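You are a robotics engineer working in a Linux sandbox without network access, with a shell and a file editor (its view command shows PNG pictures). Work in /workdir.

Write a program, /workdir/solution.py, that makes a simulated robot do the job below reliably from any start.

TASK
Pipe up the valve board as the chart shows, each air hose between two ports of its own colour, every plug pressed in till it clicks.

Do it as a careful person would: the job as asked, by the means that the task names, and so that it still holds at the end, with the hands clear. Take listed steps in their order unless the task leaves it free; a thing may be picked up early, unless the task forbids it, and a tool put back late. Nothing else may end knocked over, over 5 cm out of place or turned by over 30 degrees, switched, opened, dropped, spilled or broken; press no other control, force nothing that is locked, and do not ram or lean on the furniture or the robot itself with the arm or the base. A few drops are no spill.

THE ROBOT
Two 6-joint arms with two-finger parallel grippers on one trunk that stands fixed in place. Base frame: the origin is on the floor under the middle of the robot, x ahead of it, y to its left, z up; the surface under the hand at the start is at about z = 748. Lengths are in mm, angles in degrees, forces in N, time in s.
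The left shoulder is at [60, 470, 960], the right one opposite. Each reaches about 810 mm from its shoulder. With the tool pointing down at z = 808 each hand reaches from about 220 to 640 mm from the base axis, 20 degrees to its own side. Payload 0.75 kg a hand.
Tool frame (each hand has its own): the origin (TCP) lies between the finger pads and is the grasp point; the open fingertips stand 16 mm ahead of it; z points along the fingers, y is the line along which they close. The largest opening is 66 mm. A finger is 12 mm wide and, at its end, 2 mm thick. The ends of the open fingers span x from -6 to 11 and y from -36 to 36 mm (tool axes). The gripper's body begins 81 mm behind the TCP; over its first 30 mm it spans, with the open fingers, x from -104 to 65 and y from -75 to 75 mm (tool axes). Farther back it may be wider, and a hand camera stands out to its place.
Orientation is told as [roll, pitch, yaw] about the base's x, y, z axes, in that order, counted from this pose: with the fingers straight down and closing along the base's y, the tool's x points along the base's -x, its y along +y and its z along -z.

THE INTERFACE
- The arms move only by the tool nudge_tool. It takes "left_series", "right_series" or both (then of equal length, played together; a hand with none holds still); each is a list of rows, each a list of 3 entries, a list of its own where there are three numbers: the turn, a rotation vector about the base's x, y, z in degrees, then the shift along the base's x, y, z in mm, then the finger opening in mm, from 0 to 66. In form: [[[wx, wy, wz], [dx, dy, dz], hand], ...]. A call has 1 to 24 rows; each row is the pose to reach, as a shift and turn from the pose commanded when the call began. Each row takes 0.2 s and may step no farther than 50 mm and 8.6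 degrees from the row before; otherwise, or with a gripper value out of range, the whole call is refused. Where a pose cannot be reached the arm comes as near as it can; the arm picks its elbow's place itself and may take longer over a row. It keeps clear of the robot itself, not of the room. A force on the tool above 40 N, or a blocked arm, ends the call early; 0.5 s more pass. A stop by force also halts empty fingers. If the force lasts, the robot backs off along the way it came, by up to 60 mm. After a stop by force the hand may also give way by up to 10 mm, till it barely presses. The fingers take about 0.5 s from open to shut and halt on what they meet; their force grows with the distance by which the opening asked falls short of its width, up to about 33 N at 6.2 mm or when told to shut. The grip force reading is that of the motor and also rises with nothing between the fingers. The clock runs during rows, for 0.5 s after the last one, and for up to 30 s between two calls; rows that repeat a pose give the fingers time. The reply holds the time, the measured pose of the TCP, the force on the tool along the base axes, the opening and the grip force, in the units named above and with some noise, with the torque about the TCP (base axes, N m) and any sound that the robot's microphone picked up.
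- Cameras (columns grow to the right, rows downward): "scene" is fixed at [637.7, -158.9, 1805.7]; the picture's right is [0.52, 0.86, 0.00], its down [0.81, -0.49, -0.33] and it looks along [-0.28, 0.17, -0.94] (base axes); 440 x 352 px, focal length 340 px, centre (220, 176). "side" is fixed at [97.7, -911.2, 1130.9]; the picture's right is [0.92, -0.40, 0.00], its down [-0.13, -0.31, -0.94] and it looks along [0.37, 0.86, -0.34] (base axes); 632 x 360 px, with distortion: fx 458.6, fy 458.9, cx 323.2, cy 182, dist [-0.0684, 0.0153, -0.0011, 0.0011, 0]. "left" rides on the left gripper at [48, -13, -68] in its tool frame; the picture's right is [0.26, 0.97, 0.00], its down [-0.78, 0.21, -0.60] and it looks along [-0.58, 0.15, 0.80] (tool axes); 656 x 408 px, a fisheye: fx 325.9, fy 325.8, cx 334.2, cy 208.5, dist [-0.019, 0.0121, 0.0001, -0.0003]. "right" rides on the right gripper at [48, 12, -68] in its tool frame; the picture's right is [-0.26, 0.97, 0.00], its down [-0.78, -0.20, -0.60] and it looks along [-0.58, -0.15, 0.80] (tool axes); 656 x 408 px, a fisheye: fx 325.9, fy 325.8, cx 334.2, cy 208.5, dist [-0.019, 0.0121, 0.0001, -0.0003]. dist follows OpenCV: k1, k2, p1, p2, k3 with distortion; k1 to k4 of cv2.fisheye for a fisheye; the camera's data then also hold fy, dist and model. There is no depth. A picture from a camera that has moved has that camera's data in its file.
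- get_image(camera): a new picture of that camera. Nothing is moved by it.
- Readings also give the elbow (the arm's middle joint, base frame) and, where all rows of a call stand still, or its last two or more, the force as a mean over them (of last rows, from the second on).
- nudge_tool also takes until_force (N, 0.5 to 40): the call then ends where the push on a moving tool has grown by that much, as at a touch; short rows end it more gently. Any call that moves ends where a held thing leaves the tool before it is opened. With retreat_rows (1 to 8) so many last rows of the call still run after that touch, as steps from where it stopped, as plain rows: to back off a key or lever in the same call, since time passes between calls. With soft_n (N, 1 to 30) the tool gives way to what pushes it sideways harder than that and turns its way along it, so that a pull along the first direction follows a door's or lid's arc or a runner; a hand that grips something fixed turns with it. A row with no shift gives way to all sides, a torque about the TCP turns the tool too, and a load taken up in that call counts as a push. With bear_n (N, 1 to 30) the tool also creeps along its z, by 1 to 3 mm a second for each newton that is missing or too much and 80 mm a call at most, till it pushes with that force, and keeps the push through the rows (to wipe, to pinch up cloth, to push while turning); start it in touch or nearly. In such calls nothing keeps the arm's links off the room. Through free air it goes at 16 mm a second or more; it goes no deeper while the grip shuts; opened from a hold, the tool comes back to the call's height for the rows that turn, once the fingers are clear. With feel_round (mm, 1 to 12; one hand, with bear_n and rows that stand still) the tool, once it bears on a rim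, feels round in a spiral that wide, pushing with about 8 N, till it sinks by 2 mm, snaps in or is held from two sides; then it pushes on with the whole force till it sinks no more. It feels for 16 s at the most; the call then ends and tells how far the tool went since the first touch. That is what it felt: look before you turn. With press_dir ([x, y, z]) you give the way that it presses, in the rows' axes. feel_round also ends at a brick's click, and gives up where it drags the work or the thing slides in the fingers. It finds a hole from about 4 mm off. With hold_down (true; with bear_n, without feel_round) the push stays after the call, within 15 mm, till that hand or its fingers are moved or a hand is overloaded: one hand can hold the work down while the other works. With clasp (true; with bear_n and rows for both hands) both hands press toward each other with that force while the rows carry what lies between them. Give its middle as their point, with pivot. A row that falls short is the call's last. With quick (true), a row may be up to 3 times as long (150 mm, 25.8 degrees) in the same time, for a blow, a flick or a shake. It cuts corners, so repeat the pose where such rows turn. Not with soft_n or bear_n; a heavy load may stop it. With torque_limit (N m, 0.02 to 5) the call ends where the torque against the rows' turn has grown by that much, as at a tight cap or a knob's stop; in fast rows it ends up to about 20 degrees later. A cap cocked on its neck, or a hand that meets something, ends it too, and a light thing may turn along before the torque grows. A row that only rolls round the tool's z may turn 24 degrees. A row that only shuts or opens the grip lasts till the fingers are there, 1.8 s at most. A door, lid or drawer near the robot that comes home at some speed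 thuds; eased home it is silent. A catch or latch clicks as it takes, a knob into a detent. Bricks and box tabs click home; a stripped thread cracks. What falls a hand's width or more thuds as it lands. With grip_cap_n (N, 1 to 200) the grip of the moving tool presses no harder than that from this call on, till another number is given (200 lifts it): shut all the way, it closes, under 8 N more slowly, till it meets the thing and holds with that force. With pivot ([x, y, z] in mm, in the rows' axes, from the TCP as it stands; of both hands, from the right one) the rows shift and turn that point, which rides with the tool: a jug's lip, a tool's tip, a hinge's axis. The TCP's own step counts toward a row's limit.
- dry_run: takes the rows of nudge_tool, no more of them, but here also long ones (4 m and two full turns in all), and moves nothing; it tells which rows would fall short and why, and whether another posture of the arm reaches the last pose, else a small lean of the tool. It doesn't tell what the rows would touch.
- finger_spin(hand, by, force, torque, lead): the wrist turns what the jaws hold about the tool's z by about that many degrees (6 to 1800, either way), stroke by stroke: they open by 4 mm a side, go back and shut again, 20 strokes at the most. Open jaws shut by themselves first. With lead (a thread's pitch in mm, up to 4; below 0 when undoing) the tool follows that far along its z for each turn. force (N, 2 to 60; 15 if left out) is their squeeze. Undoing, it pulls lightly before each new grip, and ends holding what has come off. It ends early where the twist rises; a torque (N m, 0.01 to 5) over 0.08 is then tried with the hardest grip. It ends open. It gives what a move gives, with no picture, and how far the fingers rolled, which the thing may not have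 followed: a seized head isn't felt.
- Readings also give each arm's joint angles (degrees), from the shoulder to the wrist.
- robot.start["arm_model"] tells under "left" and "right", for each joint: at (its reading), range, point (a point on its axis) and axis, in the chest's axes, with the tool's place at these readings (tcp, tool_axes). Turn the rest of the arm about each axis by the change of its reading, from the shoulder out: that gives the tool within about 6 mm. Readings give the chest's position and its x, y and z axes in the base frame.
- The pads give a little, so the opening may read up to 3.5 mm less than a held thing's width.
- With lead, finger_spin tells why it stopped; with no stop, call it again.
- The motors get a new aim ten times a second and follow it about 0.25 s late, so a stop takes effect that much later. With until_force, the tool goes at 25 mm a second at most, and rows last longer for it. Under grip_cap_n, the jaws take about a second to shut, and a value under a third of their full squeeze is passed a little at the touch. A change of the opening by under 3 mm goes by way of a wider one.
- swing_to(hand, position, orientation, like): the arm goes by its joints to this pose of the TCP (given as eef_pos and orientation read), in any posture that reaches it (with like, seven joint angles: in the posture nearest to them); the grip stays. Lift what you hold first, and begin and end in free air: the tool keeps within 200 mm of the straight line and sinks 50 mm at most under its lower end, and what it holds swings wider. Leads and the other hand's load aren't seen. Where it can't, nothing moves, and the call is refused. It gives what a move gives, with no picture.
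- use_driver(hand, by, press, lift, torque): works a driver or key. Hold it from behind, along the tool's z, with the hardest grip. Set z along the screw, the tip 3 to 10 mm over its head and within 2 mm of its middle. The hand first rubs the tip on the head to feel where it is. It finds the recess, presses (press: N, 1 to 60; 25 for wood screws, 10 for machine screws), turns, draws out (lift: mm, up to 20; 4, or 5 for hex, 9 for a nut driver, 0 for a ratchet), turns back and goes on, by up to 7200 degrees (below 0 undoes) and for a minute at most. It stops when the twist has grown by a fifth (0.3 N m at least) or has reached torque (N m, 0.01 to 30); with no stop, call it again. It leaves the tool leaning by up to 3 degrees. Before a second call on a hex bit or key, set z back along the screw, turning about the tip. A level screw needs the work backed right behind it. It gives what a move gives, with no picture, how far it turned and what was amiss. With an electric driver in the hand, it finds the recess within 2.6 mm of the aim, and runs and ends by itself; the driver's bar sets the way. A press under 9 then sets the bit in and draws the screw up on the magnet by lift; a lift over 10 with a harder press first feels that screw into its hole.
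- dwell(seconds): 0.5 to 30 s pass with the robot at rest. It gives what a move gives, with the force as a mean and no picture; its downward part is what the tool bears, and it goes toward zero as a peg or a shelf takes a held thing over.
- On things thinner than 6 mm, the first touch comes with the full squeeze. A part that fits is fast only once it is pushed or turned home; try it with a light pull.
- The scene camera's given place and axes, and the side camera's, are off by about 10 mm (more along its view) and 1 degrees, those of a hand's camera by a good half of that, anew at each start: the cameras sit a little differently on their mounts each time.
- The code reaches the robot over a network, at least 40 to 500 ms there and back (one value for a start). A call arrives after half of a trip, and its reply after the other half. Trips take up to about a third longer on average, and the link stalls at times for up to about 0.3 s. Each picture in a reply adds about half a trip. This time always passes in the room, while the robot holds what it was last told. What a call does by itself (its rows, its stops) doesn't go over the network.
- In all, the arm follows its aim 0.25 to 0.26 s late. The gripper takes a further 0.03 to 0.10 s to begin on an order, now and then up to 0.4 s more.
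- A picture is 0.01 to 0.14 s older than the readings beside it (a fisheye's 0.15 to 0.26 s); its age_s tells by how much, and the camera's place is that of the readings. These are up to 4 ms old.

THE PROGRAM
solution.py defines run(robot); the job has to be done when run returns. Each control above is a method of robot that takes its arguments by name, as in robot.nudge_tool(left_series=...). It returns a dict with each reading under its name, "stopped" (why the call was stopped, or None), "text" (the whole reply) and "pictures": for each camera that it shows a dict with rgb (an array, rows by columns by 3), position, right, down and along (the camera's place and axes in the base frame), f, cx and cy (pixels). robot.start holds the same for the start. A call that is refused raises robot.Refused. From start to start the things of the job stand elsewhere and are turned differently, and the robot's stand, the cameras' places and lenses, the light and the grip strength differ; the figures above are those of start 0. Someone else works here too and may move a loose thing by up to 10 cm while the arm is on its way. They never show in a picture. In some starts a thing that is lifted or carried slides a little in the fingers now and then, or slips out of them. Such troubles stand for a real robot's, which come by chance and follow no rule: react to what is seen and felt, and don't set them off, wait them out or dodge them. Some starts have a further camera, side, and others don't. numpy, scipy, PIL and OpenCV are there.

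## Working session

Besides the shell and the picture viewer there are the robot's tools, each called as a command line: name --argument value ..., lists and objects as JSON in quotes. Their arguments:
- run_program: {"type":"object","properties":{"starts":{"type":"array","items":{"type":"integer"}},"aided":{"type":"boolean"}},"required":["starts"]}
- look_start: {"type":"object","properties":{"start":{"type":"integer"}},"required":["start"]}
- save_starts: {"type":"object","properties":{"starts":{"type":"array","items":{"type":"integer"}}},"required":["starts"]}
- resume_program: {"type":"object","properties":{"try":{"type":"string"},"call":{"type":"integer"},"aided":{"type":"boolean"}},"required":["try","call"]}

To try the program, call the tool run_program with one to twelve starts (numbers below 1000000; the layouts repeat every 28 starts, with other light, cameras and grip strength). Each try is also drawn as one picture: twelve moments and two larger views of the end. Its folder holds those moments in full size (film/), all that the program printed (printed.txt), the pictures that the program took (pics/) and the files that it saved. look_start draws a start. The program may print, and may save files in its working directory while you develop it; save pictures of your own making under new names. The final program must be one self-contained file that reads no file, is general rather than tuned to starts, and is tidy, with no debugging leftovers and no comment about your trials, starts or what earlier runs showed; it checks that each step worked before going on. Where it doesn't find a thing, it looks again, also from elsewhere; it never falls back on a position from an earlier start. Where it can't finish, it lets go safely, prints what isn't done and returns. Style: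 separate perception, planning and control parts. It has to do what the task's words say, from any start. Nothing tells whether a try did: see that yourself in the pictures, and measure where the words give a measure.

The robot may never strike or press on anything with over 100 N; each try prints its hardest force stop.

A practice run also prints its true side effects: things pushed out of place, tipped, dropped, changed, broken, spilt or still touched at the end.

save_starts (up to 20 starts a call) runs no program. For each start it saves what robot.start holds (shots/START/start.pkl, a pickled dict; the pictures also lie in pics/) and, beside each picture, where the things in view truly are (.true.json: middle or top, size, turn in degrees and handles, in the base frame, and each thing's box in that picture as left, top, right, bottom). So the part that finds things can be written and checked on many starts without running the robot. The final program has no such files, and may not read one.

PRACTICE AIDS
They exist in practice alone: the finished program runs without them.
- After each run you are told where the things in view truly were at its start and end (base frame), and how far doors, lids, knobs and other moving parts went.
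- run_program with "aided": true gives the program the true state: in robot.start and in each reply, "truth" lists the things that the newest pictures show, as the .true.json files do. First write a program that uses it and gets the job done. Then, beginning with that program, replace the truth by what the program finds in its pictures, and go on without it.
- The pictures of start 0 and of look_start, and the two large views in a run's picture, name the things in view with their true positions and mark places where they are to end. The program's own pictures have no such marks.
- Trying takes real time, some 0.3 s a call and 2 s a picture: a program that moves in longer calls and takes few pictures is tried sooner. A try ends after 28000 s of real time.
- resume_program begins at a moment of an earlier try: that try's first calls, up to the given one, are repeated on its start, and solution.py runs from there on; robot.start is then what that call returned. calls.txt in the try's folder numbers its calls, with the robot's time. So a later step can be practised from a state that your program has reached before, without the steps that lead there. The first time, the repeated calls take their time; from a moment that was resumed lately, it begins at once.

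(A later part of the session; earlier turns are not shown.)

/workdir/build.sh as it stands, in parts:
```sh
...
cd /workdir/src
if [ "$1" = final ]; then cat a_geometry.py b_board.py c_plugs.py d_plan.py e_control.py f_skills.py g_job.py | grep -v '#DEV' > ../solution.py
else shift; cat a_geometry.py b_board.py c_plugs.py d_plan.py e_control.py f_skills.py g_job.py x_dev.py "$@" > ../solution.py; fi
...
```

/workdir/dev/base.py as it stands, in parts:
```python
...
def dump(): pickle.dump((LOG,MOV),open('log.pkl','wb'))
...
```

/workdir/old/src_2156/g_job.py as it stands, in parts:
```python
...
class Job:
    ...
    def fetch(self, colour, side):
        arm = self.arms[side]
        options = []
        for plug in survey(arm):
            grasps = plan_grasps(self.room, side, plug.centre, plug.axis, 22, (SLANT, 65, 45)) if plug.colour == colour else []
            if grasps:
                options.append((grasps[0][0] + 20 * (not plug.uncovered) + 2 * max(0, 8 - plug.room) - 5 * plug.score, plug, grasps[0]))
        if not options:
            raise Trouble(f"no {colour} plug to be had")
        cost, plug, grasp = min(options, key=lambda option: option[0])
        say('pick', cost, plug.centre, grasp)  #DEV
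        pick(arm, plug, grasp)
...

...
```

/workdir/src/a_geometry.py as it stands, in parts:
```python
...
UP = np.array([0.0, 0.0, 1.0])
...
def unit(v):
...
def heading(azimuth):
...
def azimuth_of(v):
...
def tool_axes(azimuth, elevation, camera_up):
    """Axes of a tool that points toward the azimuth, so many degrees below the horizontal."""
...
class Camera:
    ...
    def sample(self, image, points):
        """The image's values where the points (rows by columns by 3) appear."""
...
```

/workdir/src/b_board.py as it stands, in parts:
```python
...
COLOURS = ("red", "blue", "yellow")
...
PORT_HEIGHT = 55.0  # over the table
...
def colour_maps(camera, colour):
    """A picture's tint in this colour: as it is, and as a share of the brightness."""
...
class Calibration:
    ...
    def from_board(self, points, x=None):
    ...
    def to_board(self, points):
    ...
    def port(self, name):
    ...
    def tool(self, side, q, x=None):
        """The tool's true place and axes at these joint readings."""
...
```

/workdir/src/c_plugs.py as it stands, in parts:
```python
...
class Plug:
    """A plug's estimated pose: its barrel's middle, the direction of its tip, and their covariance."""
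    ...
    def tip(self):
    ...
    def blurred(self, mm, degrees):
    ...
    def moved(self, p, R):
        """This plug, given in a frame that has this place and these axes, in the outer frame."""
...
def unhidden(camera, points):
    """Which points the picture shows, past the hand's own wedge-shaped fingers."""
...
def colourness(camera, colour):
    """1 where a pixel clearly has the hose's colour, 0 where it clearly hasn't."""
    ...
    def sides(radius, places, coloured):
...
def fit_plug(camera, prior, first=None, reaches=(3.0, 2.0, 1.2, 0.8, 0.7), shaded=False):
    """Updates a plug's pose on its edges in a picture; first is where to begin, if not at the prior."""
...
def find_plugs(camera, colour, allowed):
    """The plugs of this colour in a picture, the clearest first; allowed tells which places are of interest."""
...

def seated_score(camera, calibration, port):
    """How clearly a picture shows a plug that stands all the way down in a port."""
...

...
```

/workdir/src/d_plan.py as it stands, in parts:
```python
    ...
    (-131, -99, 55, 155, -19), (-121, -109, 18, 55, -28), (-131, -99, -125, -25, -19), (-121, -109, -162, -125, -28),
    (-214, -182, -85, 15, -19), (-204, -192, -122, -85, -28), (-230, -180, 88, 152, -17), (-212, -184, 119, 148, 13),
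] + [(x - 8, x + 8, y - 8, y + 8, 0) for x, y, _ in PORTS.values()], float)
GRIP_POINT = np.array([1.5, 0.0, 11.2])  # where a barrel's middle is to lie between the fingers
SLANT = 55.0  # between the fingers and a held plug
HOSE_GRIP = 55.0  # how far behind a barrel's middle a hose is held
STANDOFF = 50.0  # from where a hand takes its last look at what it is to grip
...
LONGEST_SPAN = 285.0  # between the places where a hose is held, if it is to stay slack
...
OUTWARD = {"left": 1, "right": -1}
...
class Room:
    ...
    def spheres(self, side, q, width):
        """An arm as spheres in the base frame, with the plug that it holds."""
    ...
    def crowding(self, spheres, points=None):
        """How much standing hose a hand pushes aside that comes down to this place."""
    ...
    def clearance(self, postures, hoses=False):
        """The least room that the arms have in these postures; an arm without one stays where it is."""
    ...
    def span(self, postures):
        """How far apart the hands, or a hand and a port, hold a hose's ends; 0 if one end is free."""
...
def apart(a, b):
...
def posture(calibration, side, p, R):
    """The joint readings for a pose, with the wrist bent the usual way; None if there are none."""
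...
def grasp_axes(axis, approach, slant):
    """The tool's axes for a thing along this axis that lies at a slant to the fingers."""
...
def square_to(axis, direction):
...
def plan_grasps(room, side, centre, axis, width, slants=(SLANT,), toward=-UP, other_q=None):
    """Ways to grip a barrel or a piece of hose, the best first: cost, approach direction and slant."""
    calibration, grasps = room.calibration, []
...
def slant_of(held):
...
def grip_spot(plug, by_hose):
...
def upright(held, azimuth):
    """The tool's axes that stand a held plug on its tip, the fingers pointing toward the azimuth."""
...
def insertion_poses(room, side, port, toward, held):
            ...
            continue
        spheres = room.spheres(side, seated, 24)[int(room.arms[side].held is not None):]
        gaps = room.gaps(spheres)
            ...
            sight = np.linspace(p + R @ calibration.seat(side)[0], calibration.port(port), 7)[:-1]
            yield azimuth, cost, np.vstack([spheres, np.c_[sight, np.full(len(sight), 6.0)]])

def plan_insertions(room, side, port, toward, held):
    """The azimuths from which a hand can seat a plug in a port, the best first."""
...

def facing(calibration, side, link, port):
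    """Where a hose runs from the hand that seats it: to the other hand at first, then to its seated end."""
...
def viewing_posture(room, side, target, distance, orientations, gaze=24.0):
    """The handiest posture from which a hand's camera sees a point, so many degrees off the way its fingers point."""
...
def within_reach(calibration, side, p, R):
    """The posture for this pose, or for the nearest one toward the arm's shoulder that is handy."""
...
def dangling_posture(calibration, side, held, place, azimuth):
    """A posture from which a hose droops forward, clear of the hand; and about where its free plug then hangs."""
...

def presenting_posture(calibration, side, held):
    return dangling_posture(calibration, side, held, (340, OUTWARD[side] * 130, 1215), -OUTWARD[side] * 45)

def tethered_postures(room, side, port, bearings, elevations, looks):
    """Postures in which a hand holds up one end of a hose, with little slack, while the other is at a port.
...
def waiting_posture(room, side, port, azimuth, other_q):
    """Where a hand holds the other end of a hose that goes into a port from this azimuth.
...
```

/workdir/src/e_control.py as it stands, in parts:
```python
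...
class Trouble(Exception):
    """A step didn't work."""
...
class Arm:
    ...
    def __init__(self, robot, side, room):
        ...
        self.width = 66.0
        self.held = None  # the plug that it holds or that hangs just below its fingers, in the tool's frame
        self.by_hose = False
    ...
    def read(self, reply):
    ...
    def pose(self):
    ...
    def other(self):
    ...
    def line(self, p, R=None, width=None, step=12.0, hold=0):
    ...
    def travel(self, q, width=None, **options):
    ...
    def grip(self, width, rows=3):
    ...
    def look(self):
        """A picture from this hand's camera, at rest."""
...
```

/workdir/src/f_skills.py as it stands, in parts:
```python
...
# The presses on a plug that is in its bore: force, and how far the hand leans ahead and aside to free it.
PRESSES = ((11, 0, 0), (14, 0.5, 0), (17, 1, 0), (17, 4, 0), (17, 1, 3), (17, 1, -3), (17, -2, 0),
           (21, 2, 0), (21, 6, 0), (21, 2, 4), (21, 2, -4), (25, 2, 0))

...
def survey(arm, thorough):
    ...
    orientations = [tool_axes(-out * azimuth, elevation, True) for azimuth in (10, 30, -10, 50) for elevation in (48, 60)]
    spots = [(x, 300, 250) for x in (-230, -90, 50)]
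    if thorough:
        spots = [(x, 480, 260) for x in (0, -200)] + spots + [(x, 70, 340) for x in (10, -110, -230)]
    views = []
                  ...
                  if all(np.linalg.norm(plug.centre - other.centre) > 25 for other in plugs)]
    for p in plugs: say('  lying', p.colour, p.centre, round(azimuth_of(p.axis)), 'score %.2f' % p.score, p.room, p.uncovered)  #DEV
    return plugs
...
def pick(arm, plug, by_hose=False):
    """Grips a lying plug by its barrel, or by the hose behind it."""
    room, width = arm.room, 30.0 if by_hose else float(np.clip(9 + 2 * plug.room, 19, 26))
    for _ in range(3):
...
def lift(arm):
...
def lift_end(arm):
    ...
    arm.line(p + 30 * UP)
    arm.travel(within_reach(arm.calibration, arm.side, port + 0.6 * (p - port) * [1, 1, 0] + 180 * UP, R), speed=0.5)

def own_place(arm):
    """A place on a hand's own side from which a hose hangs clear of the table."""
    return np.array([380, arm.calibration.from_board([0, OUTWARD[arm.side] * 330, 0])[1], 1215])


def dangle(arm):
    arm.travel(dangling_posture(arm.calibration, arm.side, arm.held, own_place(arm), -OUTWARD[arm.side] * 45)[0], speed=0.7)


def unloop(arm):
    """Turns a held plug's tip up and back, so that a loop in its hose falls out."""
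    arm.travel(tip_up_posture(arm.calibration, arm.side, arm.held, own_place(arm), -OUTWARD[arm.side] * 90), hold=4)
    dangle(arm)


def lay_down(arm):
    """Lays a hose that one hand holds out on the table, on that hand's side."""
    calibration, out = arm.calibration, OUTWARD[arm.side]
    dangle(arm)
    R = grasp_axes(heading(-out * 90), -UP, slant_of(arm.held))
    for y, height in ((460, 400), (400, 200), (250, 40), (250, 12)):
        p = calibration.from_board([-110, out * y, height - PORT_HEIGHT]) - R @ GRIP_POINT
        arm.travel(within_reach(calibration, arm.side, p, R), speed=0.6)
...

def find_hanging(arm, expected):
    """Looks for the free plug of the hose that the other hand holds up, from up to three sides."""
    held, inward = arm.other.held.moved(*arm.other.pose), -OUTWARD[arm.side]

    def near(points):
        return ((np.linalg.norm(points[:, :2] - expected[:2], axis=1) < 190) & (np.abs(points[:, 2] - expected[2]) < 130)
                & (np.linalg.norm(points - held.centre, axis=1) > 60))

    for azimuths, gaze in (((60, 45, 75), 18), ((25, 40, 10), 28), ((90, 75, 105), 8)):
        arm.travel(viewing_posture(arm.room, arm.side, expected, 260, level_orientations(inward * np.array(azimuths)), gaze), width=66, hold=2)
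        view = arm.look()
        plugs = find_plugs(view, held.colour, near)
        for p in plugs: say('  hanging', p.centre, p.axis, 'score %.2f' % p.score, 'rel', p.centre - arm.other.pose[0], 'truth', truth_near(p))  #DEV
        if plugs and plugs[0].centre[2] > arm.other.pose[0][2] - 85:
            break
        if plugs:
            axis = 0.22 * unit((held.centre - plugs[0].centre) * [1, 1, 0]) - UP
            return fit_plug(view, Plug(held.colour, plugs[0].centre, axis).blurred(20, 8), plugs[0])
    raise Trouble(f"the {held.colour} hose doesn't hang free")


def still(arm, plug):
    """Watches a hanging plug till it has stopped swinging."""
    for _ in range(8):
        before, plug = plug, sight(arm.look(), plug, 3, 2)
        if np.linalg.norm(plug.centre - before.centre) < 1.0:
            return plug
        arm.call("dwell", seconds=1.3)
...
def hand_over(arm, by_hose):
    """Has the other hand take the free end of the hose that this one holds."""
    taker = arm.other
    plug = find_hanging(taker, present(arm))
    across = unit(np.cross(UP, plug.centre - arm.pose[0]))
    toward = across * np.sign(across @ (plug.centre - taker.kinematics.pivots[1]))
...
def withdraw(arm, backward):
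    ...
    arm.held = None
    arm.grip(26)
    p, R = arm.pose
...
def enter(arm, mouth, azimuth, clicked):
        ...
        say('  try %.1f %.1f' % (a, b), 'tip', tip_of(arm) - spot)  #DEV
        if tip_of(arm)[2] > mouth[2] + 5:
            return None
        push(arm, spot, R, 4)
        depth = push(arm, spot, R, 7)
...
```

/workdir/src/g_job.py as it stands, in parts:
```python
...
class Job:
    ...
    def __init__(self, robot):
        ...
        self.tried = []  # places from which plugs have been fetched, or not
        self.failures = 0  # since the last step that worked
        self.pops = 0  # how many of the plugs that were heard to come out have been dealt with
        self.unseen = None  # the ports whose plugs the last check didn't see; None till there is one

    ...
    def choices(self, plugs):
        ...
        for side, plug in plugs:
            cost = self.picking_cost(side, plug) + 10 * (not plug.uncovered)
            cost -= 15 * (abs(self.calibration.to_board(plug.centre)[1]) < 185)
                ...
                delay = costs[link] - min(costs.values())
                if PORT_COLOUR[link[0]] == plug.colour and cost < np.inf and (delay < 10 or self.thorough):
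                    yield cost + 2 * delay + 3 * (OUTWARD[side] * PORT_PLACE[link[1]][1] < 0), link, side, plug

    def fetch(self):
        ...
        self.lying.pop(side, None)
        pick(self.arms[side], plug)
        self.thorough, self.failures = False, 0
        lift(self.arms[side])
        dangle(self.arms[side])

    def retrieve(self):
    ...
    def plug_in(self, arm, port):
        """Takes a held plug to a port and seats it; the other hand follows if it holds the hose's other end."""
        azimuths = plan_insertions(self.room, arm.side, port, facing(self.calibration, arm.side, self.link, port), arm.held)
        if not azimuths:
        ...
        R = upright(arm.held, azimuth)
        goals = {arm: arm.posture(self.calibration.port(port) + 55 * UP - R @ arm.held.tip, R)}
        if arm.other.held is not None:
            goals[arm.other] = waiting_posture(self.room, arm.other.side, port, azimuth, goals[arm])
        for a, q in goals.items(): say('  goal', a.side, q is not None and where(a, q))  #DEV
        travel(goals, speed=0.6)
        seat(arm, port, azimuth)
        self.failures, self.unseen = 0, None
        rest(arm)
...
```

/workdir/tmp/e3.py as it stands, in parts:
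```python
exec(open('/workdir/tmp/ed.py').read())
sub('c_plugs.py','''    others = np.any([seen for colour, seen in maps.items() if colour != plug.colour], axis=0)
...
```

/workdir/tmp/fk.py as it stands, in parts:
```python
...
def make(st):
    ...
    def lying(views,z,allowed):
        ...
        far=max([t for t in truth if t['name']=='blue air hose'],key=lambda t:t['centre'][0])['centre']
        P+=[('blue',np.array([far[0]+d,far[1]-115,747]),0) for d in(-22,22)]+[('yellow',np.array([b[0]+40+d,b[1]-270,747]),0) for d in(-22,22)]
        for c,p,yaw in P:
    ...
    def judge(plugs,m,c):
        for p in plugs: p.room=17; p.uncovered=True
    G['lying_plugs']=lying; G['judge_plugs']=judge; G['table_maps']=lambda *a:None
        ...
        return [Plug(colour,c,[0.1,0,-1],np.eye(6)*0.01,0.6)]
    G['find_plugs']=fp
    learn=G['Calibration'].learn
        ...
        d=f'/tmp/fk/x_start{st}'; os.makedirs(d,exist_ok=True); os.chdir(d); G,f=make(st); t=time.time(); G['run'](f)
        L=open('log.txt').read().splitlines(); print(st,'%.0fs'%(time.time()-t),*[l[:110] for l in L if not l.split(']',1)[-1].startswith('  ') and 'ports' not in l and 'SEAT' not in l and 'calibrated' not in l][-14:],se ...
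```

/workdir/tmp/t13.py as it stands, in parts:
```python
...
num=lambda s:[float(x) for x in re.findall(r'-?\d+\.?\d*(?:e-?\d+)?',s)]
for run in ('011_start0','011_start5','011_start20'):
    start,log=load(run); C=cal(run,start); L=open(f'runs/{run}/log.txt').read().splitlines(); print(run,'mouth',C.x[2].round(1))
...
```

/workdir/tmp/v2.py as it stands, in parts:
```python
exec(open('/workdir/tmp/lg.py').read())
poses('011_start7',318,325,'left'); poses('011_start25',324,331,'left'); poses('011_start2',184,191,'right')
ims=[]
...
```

View /workdir/tmp/o.png

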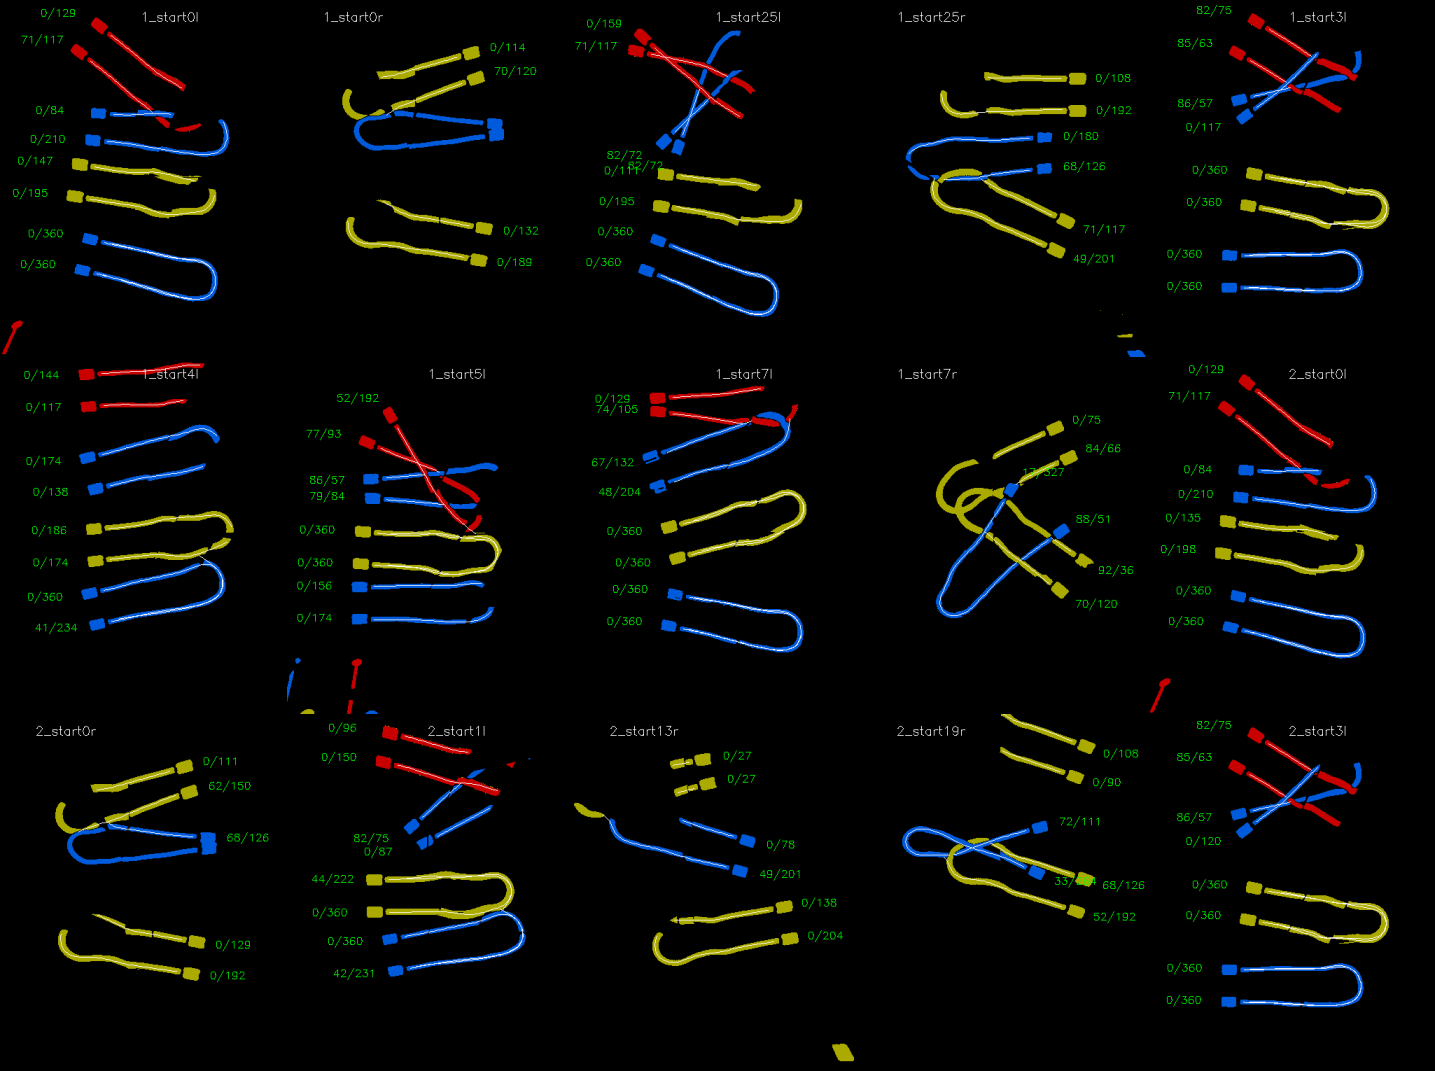

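```bash
cd /workdir; cat > tmp/sn.py <<'E'
exec(open('/workdir/tmp/lg.py').read())
import re
cache='tmp/hangs.pkl'
if not os.path.exists(cache):
    out=[]
    for run in sorted(glob.glob('runs/01[12]_start*')):
        run=os.path.basename(run); txt=open(f'runs/{run}/log.txt').read()
        M={}
        for n,c,rel in re.findall(r'\[(\d+) \d+s\]\s+hanging \[(.*?)\].*?rel \[(.*?)\]',txt): M.setdefault(int(n),(np.array(c.split(),float),np.array(rel.split(),float)))
        if not M: continue
        start,log=load(run)
        for n,(c,rel) in M.items():
            C=cal(run,start,n); v=getview(C,log,n); 
            col=max(COLOURS,key=lambda k:float(v.sample(colourness(v,k),c[None])[0])); d=dict(v.__dict__); d['cache']={}; d['truth']=None; png=cv2.imencode('.png',d.pop('rgb'))[1]
            out.append((run,n,dict(d=d,png=png),col,c,c-rel))
    pickle.dump(out,open(cache,'wb'))
R=[]
for run,n,d,col,c,tcp in pickle.load(open(cache,'rb')):
    v=unpack(d)
    way=unit(np.cross(UP,tcp-v.p)); s,z=np.meshgrid(np.arange(-200,200,1.),np.arange(max(v.p[2]+10,tcp[2]-220),tcp[2]+90))
    P=np.r_[(tcp+c)[:2]/2,0]+s[...,None]*way+z[...,None]*UP
    m={k:(v.sample(colourness(v,k),P)>0.5)&unhidden(v,P) for k in COLOURS}
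    own=cv2.dilate(m[col].astype(np.uint8),np.ones((9,9)))>0
    best=0;tot=0
    for k in COLOURS:
        if k!=col:
            N,L,S,_=cv2.connectedComponentsWithStats(m[k].astype(np.uint8)); tot+=m[k].sum()
            best=max(best,sum(S[i,4] for i in np.unique(L[own]) if i))
    R.append((best,tot,run[2:],n,col,round(v.p[2]),round((c-tcp)[2])))
for r in sorted(R,key=lambda r:-r[1])[:14]: print(r)
print(len(R))
E
time OMP_NUM_THREADS=1 python3 tmp/sn.py
```

```text
(np.int32(691), np.int64(691), '1_start25', 174, 'yellow', 1114, -182)
(np.int32(460), np.int64(460), '2_start3', 67, 'blue', 1113, -118)
(np.int32(81), np.int64(81), '1_start20', 290, 'yellow', 1108, -166)
(np.int32(72), np.int64(72), '1_start20', 148, 'yellow', 1113, -187)
(np.int32(3), np.int64(3), '2_start19', 274, 'yellow', 1111, -186)
(np.int32(1), np.int64(1), '2_start13', 155, 'yellow', 1112, -177)
(0, np.int64(0), '1_start0', 66, 'blue', 1112, -180)
(0, np.int64(0), '1_start0', 267, 'yellow', 1115, -175)
(0, np.int64(0), '1_start0', 348, 'blue', 1113, -172)
(0, np.int64(0), '1_start0', 437, 'yellow', 1113, -161)
(0, np.int64(0), '1_start0', 529, 'yellow', 1069, -182)
(0, np.int64(0), '1_start2', 69, 'yellow', 1069, -175)
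(0, np.int64(0), '1_start2', 153, 'blue', 1068, -159)
(0, np.int64(0), '1_start20', 66, 'blue', 1112, -159)
97/workdir/tmp/sn.py:14: DeprecationWarning: Conversion of an array with ndim > 0 to a scalar is deprecated, and will error in future. Ensure you extract a single element from your array before performing this operation. (Deprecated NumPy 1.25.)
  col=max(COLOURS,key=lambda k:float(v.sample(colourness(v,k),c[None])[0])); d=dict(v.__dict__); d['cache']={}; d['truth']=None; png=cv2.imencode('.png',d.pop('rgb'))[1]

real	0m53.957s
user	0m48.895s
sys	0m3.838s
```

```bash
cd /workdir; cat > tmp/sn2.py <<'E'
exec(open('/workdir/tmp/lg.py').read())
ims=[]
for run,n,d,col,c,tcp in pickle.load(open('tmp/hangs.pkl','rb')):
    if (run,n) in (('011_start25',174),('011_start20',290),('011_start20',148),('011_start3',83)):
        v=unpack(d); im=v.rgb[...,::-1].copy(); cv2.putText(im,f'{run} {n}',(5,20),0,0.6,(0,0,255),2); ims.append(im)
        print(run,n,[(k,p.centre.round(),round(p.score,2)) for k in COLOURS for p in find_plugs(v,k,lambda P:(np.linalg.norm(P[:,:2]-c[:2],axis=1)<220)&(P[:,2]>870))])
cv2.imwrite('tmp/o.png',np.vstack([np.hstack(ims[:2]),np.hstack(ims[2:])]))
E
python3 tmp/sn2.py
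```

```text
011_start20 148 [('yellow', array([ 371.,   28., 1029.]), np.float64(0.51))]
011_start20 290 [('yellow', array([ 348.,   29., 1049.]), np.float64(0.42))]
011_start25 174 [('yellow', array([ 365.,   22., 1035.]), np.float64(0.47)), ('yellow', array([ 346.,  116., 1204.]), np.float64(0.4))]
011_start3 83 [('blue', array([ 343.,   51., 1160.]), np.float64(0.6))]
```

View /workdir/tmp/o.png

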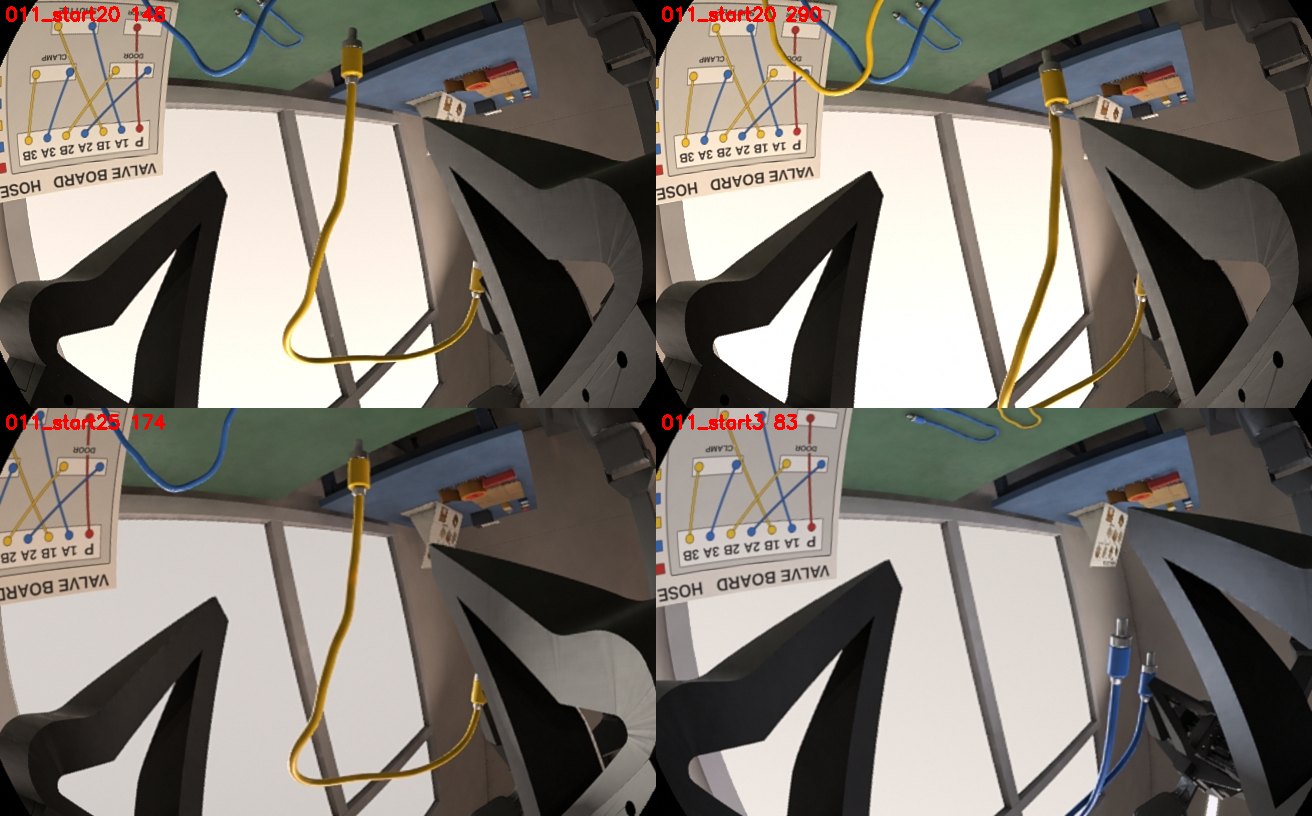

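```bash
cd /workdir; sed -i 's/by_hose/by_tip/g' src/*.py tmp/fk.py; cat > tmp/e4.py <<'E'
exec(open('/workdir/tmp/ed.py').read())
sub('c_plugs.py','''def seated_score(''','''def hanging_plugs(camera, held, expected):
    """The plugs that could be the free end of a hose that hangs from a held plug."""
    def near(points):
        return ((np.linalg.norm(points[:, :2] - expected[:2], axis=1) < 190) & (np.abs(points[:, 2] - expected[2]) < 140)
                & (np.linalg.norm(points - held.centre, axis=1) > 60))

    return find_plugs(camera, held.colour, near)


def snared(camera, held, expected):
    """Whether a hose of another colour hangs on a held one; above the horizon nothing else has such colours."""
    across, z = np.meshgrid(np.arange(-160, 160), np.arange(camera.p[2], held.centre[2] + 90))
    points = (held.centre + expected) * [0.5, 0.5, 0] + across[..., None] * unit(np.cross(UP, expected - camera.p)) + z[..., None] * UP
    shares = {colour: camera.sample(colour_maps(camera, colour)[1], points) for colour in COLOURS}
    own = shares.pop(held.colour)
    count = np.sum((np.max(list(shares.values()), axis=0) > np.maximum(own + 0.05, 0.25)) & unhidden(camera, points))
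    say('  snared', count)  #DEV
    return count > 150


def seated_score(''')
sub('d_plan.py',
'(-230, -180, 88, 152, -17), (-212, -184, 119, 148, 13),\n','(-230, -180, 88, 152, -17),\n    (-212, -184, 127, 140, 13), (-208, -188, 123, 144, 13), (-204, -192, 119, 148, 13),\n',
'''HOSE_GRIP = 55.0  # how far behind a barrel's middle a hose is held''','''TIP_GRIP = 23.0  # how far ahead of its barrel's middle a plug is held for the other hand to take it over
RELEASE_WIDTH = 22.0''',
'''"""Ways to grip a barrel or a piece of hose, the best first: cost, approach direction and slant."""''','''"""Ways to grip a plug at a spot of its axis, the best first: cost, approach direction and slant."""''',
'''grip_spot(plug, by_tip) + 3 * by_tip * UP, plug.axis, 22, (SLANT, 65, 45))''','''grip_spot(plug, by_tip), plug.axis, 20, (SLANT, 65, 45, 80))''',
'''plug.centre - HOSE_GRIP * by_tip * plug.axis''','''plug.centre + TIP_GRIP * by_tip * plug.axis''',
'''room.spheres(side, seated, 24)''','''room.spheres(side, seated, RELEASE_WIDTH)''',
'''np.vstack([spheres, np.c_[sight, np.full(len(sight), 6.0)]])''','''np.vstack([spheres, spheres - np.r_[30 * heading(azimuth), 0], np.c_[sight, np.full(len(sight), 6.0)]])''',
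'''def facing(''','''def entry_posture(room, side, port, azimuth, postures):
    """Where a held plug comes down behind a port, to slide in from there under the hoses that lean over it."""
    calibration, arm, options = room.calibration, room.arms[side], []
    R = upright(arm.held, azimuth)
    for back in range(0, 81, 20):
        q = posture(calibration, side, calibration.port(port) + 32 * UP - back * heading(azimuth) - R @ arm.held.tip, R)
        if options and (q is None or np.abs(q - options[-1][1]).max() > 20 or room.clearance({**postures, side: q}) < 8
                        or room.span({**postures, side: q}) > LONGEST_SPAN):
            break
        options.append((room.crowding(room.spheres(side, q, arm.width)) - back / 30, q))
    say('  entry', [round(cost, 1) for cost, _ in options])  #DEV
    return min(options, key=lambda option: option[0])[1]


def facing(''',
'''def presenting_posture(calibration, side, held):
    return dangling_posture(calibration, side, held, (340, OUTWARD[side] * 130, 1215), -OUTWARD[side] * 45)''',
'''def presenting_posture(calibration, side, held, height=1215.0):
    return dangling_posture(calibration, side, held, (340, OUTWARD[side] * 130, height), -OUTWARD[side] * 45)''')
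put('d_plan.py','waiting_posture','''def waiting_posture(room, side, link, azimuth, other_q):
    """Where a hand holds the second end of a hose while the first goes into its port from this azimuth.

    The hands face each other, so that the hose can't fall behind a gripper; and the way on to the second port
    is short, so that the plug hooks no standing hose."""
    calibration, arm, options = room.calibration, room.arms[side], []
    others = room.spheres(arm.other.side, other_q, arm.other.width)
    entry = calibration.port(link[1]) - [50, 0, 0]
    for cost, bearing, q in tethered_postures(room, side, link[0], azimuth + np.arange(-75, 76, 15), (55, 35), (-25, 0, 25)):
        if apart(room.spheres(side, q, arm.width), others) > 90:
            way = np.linalg.norm((calibration.tool(side, q)[0] - entry)[:2])
            options.append((cost + ((bearing - azimuth) / 50) ** 2 + way / 35, q))
    return min(options, key=lambda option: option[0], default=(0, None))[1]
''')
sub('e_control.py','''# the plug that it holds or that hangs just below its fingers, in the tool's frame''','''# the plug that it holds, in the tool's frame''',
'self.by_tip = False','self.by_tip = False  # whether it holds that by the metal tip, leaving the barrel free')
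sub('f_skills.py',''', (17, -2, 0),
           (21, 2, 0), (21, 6, 0), (21, 2, 4), (21, 2, -4), (25, 2, 0))''',''', (17, -2, 0), (21, 2, 0))''',
'''    spots = [(x, 300, 250) for x in (-230, -90, 50)]
    if thorough:
        spots = [(x, 480, 260) for x in (0, -200)] + spots + [(x, 70, 340) for x in (10, -110, -230)]''',
'''    spots = [(-200, 430, 260)] + [(x, 300, 250) for x in (-230, -90, 50)]
    if thorough:
        spots = [(0, 480, 260)] + spots + [(x, 70, 340) for x in (10, -110, -230)]''',
'p.room, p.uncovered)','p.room, round(p.covered, 2))',
'''    """Grips a lying plug by its barrel, or by the hose behind it."""
    room, width = arm.room, 30.0 if by_tip else float(np.clip(9 + 2 * plug.room, 19, 26))''',
'''    """Grips a lying plug by its barrel or by its tip."""
    room, width = arm.room, float(np.clip(9 + 2 * plug.room, 19, 26))''',
'(6 if by_tip else 2) * approach','2 * approach',
'+ 180 * UP, R), speed=0.5)','+ 215 * UP, R), speed=0.5)',
'''[1], 1215])''','''[1], 1280])''',
'arm.grip(26)','arm.grip(RELEASE_WIDTH)',
'''        if tip_of(arm)[2] > mouth[2] + 5:
            return None
''','''        if tip_of(arm)[2] > mouth[2] + 5 or np.linalg.norm((tip_of(arm) - spot)[:2]) > 4:
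            return None  # Something is in the hand's way.
''')
put('f_skills.py','dangle','''def dangle(arm):
    """Holds a hose up on the hand's own side; returns about where its free plug hangs."""
    q, hanging = dangling_posture(arm.calibration, arm.side, arm.held, own_place(arm), -OUTWARD[arm.side] * 45)
    arm.travel(q, speed=0.7)
    return hanging


def hangs_clear(arm):
    """Has the other hand look whether a lifted hose hangs with no loop in it and no other hose on it."""
    watcher, expected = arm.other, dangle(arm)
    orientations = [tool_axes(OUTWARD[arm.side] * azimuth, elevation, False) for elevation in (12, 22) for azimuth in (70, 55, 85)]
    watcher.travel(viewing_posture(arm.room, watcher.side, expected + 50 * UP, 300, orientations, gaze=22), width=66, hold=2)
    view, held = watcher.look(), arm.held.moved(*arm.pose)
    plugs = hanging_plugs(view, held, expected)
    for p in plugs: say('  dangling', p.centre, 'score %.2f' % p.score, 'rel', p.centre - arm.pose[0], 'camera', view.p)  #DEV
    return not (snared(view, held, expected) or (plugs and plugs[0].centre[2] > arm.pose[0][2] - 135))
''')
put('f_skills.py','lay_down','''def lay_down(arm, origin=None):
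    """Lays a hose that one hand holds on the table: where the tool picked it up, or else beside the board."""
    calibration, out = arm.calibration, OUTWARD[arm.side]
    if origin is None or out * calibration.to_board(origin[0])[1] < 195:
        R = grasp_axes(heading(-out * 90), -UP, slant_of(arm.held))
        origin = calibration.from_board([-110, out * 250, 8 - PORT_HEIGHT]) - R @ GRIP_POINT, R
    p, R = origin
    way = unit((R @ arm.held.axis) * [1, 1, 0])
    dangle(arm)
    for back, height in ((170, 380), (120, 200), (0, 40)):
        arm.travel(within_reach(calibration, arm.side, p - back * way + height * UP, R), speed=0.6)
    arm.line(arm.pose[0] - 34 * UP, R, step=8)
    withdraw(arm, UP)
''')
put('f_skills.py','present','')
put('f_skills.py','find_hanging','''def find_hanging(arm, expected):
    """Looks for the free plug of the hose that the other hand holds up, from up to three sides."""
    held, inward = arm.other.held.moved(*arm.other.pose), -OUTWARD[arm.side]
    for azimuths, gaze in (((60, 45, 75), 18), ((25, 40, 10), 28), ((90, 75, 105), 8)):
        arm.travel(viewing_posture(arm.room, arm.side, expected, 260, level_orientations(inward * np.array(azimuths)), gaze), width=66, hold=2)
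        view = arm.look()
        plugs = hanging_plugs(view, held, expected)
        for p in plugs: say('  hanging', p.centre, p.axis, 'score %.2f' % p.score, 'rel', p.centre - arm.other.pose[0], 'truth', truth_near(p))  #DEV
        if plugs and plugs[0].centre[2] > arm.other.pose[0][2] - 85:
            break
        if plugs:
            axis = 0.22 * unit((held.centre - plugs[0].centre) * [1, 1, 0]) - UP
            return fit_plug(view, Plug(held.colour, plugs[0].centre, axis).blurred(20, 8), plugs[0])
    raise Trouble(f"the {held.colour} hose doesn't hang free")


def present(arm):
    """Holds a hose up so that its free plug hangs clear of the standing hoses; returns that plug as the other hand sees it."""
    q, expected = presenting_posture(arm.calibration, arm.side, arm.held)
    arm.travel(q, speed=0.6)
    plug = find_hanging(arm.other, expected)
    low = expected[2] - plug.centre[2]
    if low > 35:
        arm.travel(presenting_posture(arm.calibration, arm.side, arm.held, arm.pose[0][2] + low)[0], speed=0.6)
        plug = find_hanging(arm.other, expected)
    return plug
''')
put('f_skills.py','take','''def take(arm, plug, by_tip, toward):
    """Grips a plug that is in the air by its barrel or by its tip, coming about that way."""
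    def aim():
        way = square_to(plug.axis, approach)
        R = grasp_axes(plug.axis, way, SLANT)
        return grip_spot(plug, by_tip) - R @ GRIP_POINT + 4 * way, R, way

    grasps = plan_grasps(arm.room, arm.side, grip_spot(plug, by_tip), plug.axis, 44, toward=toward)
    if not grasps:
        raise Trouble(f"the {arm.side} hand can't get at the plug")
    approach = grasps[0][1]
    say('  grasp', azimuth_of(approach), grasps[0][0], 'toward', azimuth_of(toward))  #DEV
    p, R, way = aim()
    arm.travel(arm.posture(p - STANDOFF * way, R), width=50, hold=2)
    plug = sight(arm.look(), plug)
    first = plug.centre
    for _ in range(3):
        p, R, way = aim()
        reach(arm, p, R, 36, tolerance=1.5)
        arm.grip(36, rows=1)
        plug = sight(arm.look(), plug, 2 + 3 * np.abs(way), 2)
        miss = aim()[0] - arm.pose[0]
        if np.linalg.norm(plug.centre - first) > 22:
            raise Trouble(f"the {arm.side} hand pushes the hose away")
        if np.linalg.norm(miss) < 3.5 and abs(miss @ plug.axis) < 2:
            break
    close_on(arm, plug, by_tip)
''')
sub('f_skills.py','''    taker = arm.other
    plug = find_hanging(taker, present(arm))
''','''    taker, plug = arm.other, present(arm)
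''')
sub('g_job.py','''        self.failures = 0  # since the last step that worked
''','''        self.failures = 0  # since the last step that worked
        self.tangles = 0  # hoses put back since a plug was last seated
''',
'10 * (not plug.uncovered)','12 * plug.covered',
'(delay < 10 or self.thorough)','(delay < 3 or self.thorough)','cost + 2 * delay','cost + 6 * delay',
'''        pick(self.arms[side], plug)
        self.thorough, self.failures = False, 0
        lift(self.arms[side])
        dangle(self.arms[side])
''','''        arm = self.arms[side]
        pick(arm, plug)
        self.thorough, self.failures, origin = False, 0, arm.pose
        lift(arm)
        if not hangs_clear(arm) and self.tangles < 4:
            self.tangles += 1
            snap(arm.robot)  #DEV
            lay_down(arm, origin)
            raise Trouble(f"the {plug.colour} hose came up tangled")
''',
'''        azimuths = plan_insertions(''','''        if self.failures:
            lift_end(arm) if arm.other.held is None else spread(self.arms.values())
        azimuths = plan_insertions(''',
'''        goals = {arm: arm.posture(self.calibration.port(port) + 55 * UP - R @ arm.held.tip, R)}
        if arm.other.held is not None:
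            goals[arm.other] = waiting_posture(self.room, arm.other.side, port, azimuth, goals[arm])
''','''        goals = {arm: arm.posture(self.calibration.port(port) + 32 * UP - R @ arm.held.tip, R)}
        if arm.other.held is not None and goals[arm] is not None:
            goals[arm.other] = waiting_posture(self.room, arm.other.side, self.link, azimuth, goals[arm])
        if all(q is not None for q in goals.values()):
            goals[arm] = entry_posture(self.room, arm.side, port, azimuth, {hand.side: q for hand, q in goals.items()})
''','self.failures, self.unseen = 0, None','self.failures, self.tangles, self.unseen = 0, 0, None',
'''        if arm.by_tip or self.failures % 3 == 2 or''','''        if arm.by_tip or self.failures % 4 == 3 or''')
E
python3 tmp/e4.py && ./build.sh dev x_exp.py
python3 - <<'E'
s=open('/workdir/tmp/fk.py').read()
s=s.replace("p.uncovered=True","p.covered=0")
s=s.replace("""        P+=[('blue',np.array([far[0]+d,far[1]-115,747]),0) for d in(-22,22)]+""","""        K=np.array(max([t for t in truth if t['name']=='blue air hose'],key=lambda t:t['centre'][0])['corners']); K=K[np.argsort(K[:,1])]; ax=G['unit']((K[0]+K[1]-K[2]-K[3])*[1,1,0]); ac=np.cross(ax,[0,0,1.])
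        P+=[('blue',np.array(far)+120*ax+d*ac,G['azimuth_of'](ax)+90) for d in(-22,22)]+""")
s=s.replace("G['find_plugs']=fp","G['hanging_plugs']=lambda v,h,e:[Plug(h.colour,e,[0.1,0,-1],np.eye(6)*0.01,0.6)]; G['snared']=lambda *a:False; G['fit_plug']=lambda v,p,o=None:p")
s=s.replace("L=open('log.txt').read().splitlines(); print(st,'%.0fs'%(time.time()-t),*[l[:110] for l in L if not l.split(']',1)[-1].startswith('  ') and 'ports' not in l and 'SEAT' not in l and 'calibrated' not in l][-14:],sep='\\n   ')","L=open('log.txt').read().splitlines(); print(st,'%.0fs'%(time.time()-t),*[l[:110] for l in L if 'TROUBLE' in l or 'Error' in l or 'END' in l or 'File' in l][-8:],sep='\\n   ')")
open('/workdir/tmp/fk.py','w').write(s)
E
(OMP_NUM_THREADS=1 python3 tmp/fk.py 14 > tmp/f1.txt 2>&1 & OMP_NUM_THREADS=1 python3 tmp/fk.py 11 > tmp/f2.txt 2>&1; wait); cat tmp/f1.txt tmp/f2.txt; grep -E "LINK|SEAT|goal|entry|offer" /tmp/fk/x_start14/log.txt | cut -d']' -f2- | cut -c1-110
```

```text
2301 ../solution.py
All 7 hoses are plugged in as the chart shows.
14
   128s
   [548 894s] END cpu 121
Trying again: a pose is out of reach.
All 7 hoses are plugged in as the chart shows.
11
   125s
   [456 718s] TROUBLE a pose is out of reach
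   [567 880s] END cpu 119
 LINK ('2A', 'DOOR A') ('right', 'left') left [365.33 203.69 748.25]
 SEAT right 2A [80, 70, 90, 100]
   entry [np.float64(0.0), np.float64(-0.7), np.float64(-1.3), np.float64(-2.0)]
   goal right [-12. -63.  67.] az 80 el 35 q [  25.   40.   87.   74.   45. -108.]
   goal left [-171.  146.  150.] az -40 el 55 q [ 55.   8. 110. -18.  29.  26.]
 SEAT left DOOR A [-80, -90, -100, -110]
   entry [np.float64(0.0), np.float64(-0.7), np.float64(-1.3), np.float64(-2.0), np.float64(-2.7)]
   goal left [-130.  229.   67.] az -80 el 35 q [  22.   20.  123.   89.   44. -134.]
 LINK ('2B', 'DOOR B') ('right', 'left') left [469.63 238.98 748.25]
 SEAT right 2B [80, 70, 110, 90]
   entry [np.float64(0.0), np.float64(-0.7), np.float64(-1.3), np.float64(-2.0), np.float64(-2.7)]
   goal right [ -15. -127.   67.] az 80 el 35 q [  18.   36.   94.   75.   49. -115.]
   goal left [-149.   82.  180.] az -40 el 55 q [ 57.  17.  90. -17.  39.  25.]
 SEAT left DOOR B [-10, 0, -20, 10]
   entry [np.float64(0.0), np.float64(-0.7), np.float64(-1.3), np.float64(-2.0), np.float64(-2.7)]
   goal left [-201.   83.   67.] az -10 el 35 q [ 75.  31. 103. -79.  49. 121.]
 LINK ('3A', 'CLAMP A') ('right', 'left') right [ 425.91 -311.02  748.25]
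 SEAT right 3A [90, 80, 100, 70]
   entry [np.float64(0.0), np.float64(-0.7), np.float64(-1.3), np.float64(-2.0), np.float64(-2.7)]
   goal right [  -1. -174.   69.] az 90 el 35 q [  11.   40.   85.   65.   63. -116.]
   goal left [-138.   -7.  205.] az -30 el 35 q [ 67.  28.  78. -54.  37.  68.]
 SEAT left CLAMP A [-10, -20, -30, -40]
   entry [np.float64(0.0), np.float64(-0.7), np.float64(-1.3), np.float64(-2.0), np.float64(-2.7)]
   goal left [-198.  -22.   67.] az -10 el 35 q [ 78.  47.  72. -67.  56. 104.]
 LINK ('3B', 'CLAMP B') ('right', 'left') right [ 547.35 -324.88  748.25]
 SEAT right 3B [90, 80, 100, 70]
   entry [np.float64(0.0), np.float64(-0.7), np.float64(-1.3), np.float64(-2.0), np.float64(-2.7)]
   goal right [  -1. -220.   67.] az 90 el 35 q [   5.   39.   87.   62.   67. -119.]
   goal left [-138.  -51.  205.] az -30 el 35 q [ 69.  36.  63. -49.  43.  63.]
 SEAT left CLAMP B [-40, -50, -80, -70]
   entry [np.float64(0.0), np.float64(-0.7), np.float64(-1.3), np.float64(-2.0), np.float64(-2.7)]
   goal left [-179.  -58.   67.] az -40 el 35 q [ 71.  42.  80. -79.  25.  94.]
 LINK ('1B', 'SHUTTLE B') ('left', 'right') right [ 319.92 -330.46  748.25]
 SEAT left 1B [-90, -80, -70, -60]
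   entry [np.float64(0.0), np.float64(-0.7), np.float64(-1.3), np.float64(-2.0)]
   goal left [  0. 109.  67.] az -90 el 35 q [  28.   49.   68.   63.   53. -100.]
   goal right [-196.  -67.  150.] az 30 el 55 q [ 59.   6. 113. -30.  34.  50.]
 SEAT right SHUTTLE B [10, 0, -10, -20]
   entry [np.float64(0.0), np.float64(-0.7), np.float64(-1.3)]
   goal right [-244.  -81.   69.] az 10 el 35 q [ 78.  19. 127. -85.  50. 136.]
 LINK ('1A', 'SHUTTLE A') ('left', 'right') left [566.62 209.34 748.25]
 SEAT left 1A [-90, -100, -80, -70]
   entry [np.float64(0.0), np.float64(-0.7), np.float64(-1.3), np.float64(-2.0)]
   goal left [  0. 157.  67.] az -90 el 35 q [  23.   45.   76.   64.   56. -106.]
   goal right [-196.  -23.  150.] az 30 el 55 q [ 63.  12. 104. -30.  38.  53.]
 SEAT right SHUTTLE A [20, 10, 0, -10]
   entry [np.float64(0.0), np.float64(-0.7), np.float64(-1.3)]
   goal right [-240.  -12.   67.] az 20 el 35 q [ 77.  24. 117. -88.  44. 130.]
 LINK ('P', 'REGULATOR') ('left', 'right') left [277.78 231.97 748.25]
 SEAT left P [-90, -100, -80, -110]
   entry [np.float64(0.0), np.float64(-0.7), np.float64(-1.3), np.float64(-2.0), np.float64(-2.7)]
   goal left [  1. 219.  69.] az -90 el 35 q [  16.   41.   83.   64.   59. -113.]
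   goal right [-218.   75.  150.] az 15 el 55 q [ 73.  31.  75. -34.  60.  72.]
 SEAT right REGULATOR [30, 40, 50, 80]
   entry [np.float64(0.0), np.float64(-0.7), np.float64(-1.3), np.float64(-2.0)]
   goal right [-254.   73.   67.] az 30 el 35 q [ 80.  32. 103. -86.  39. 119.]
```

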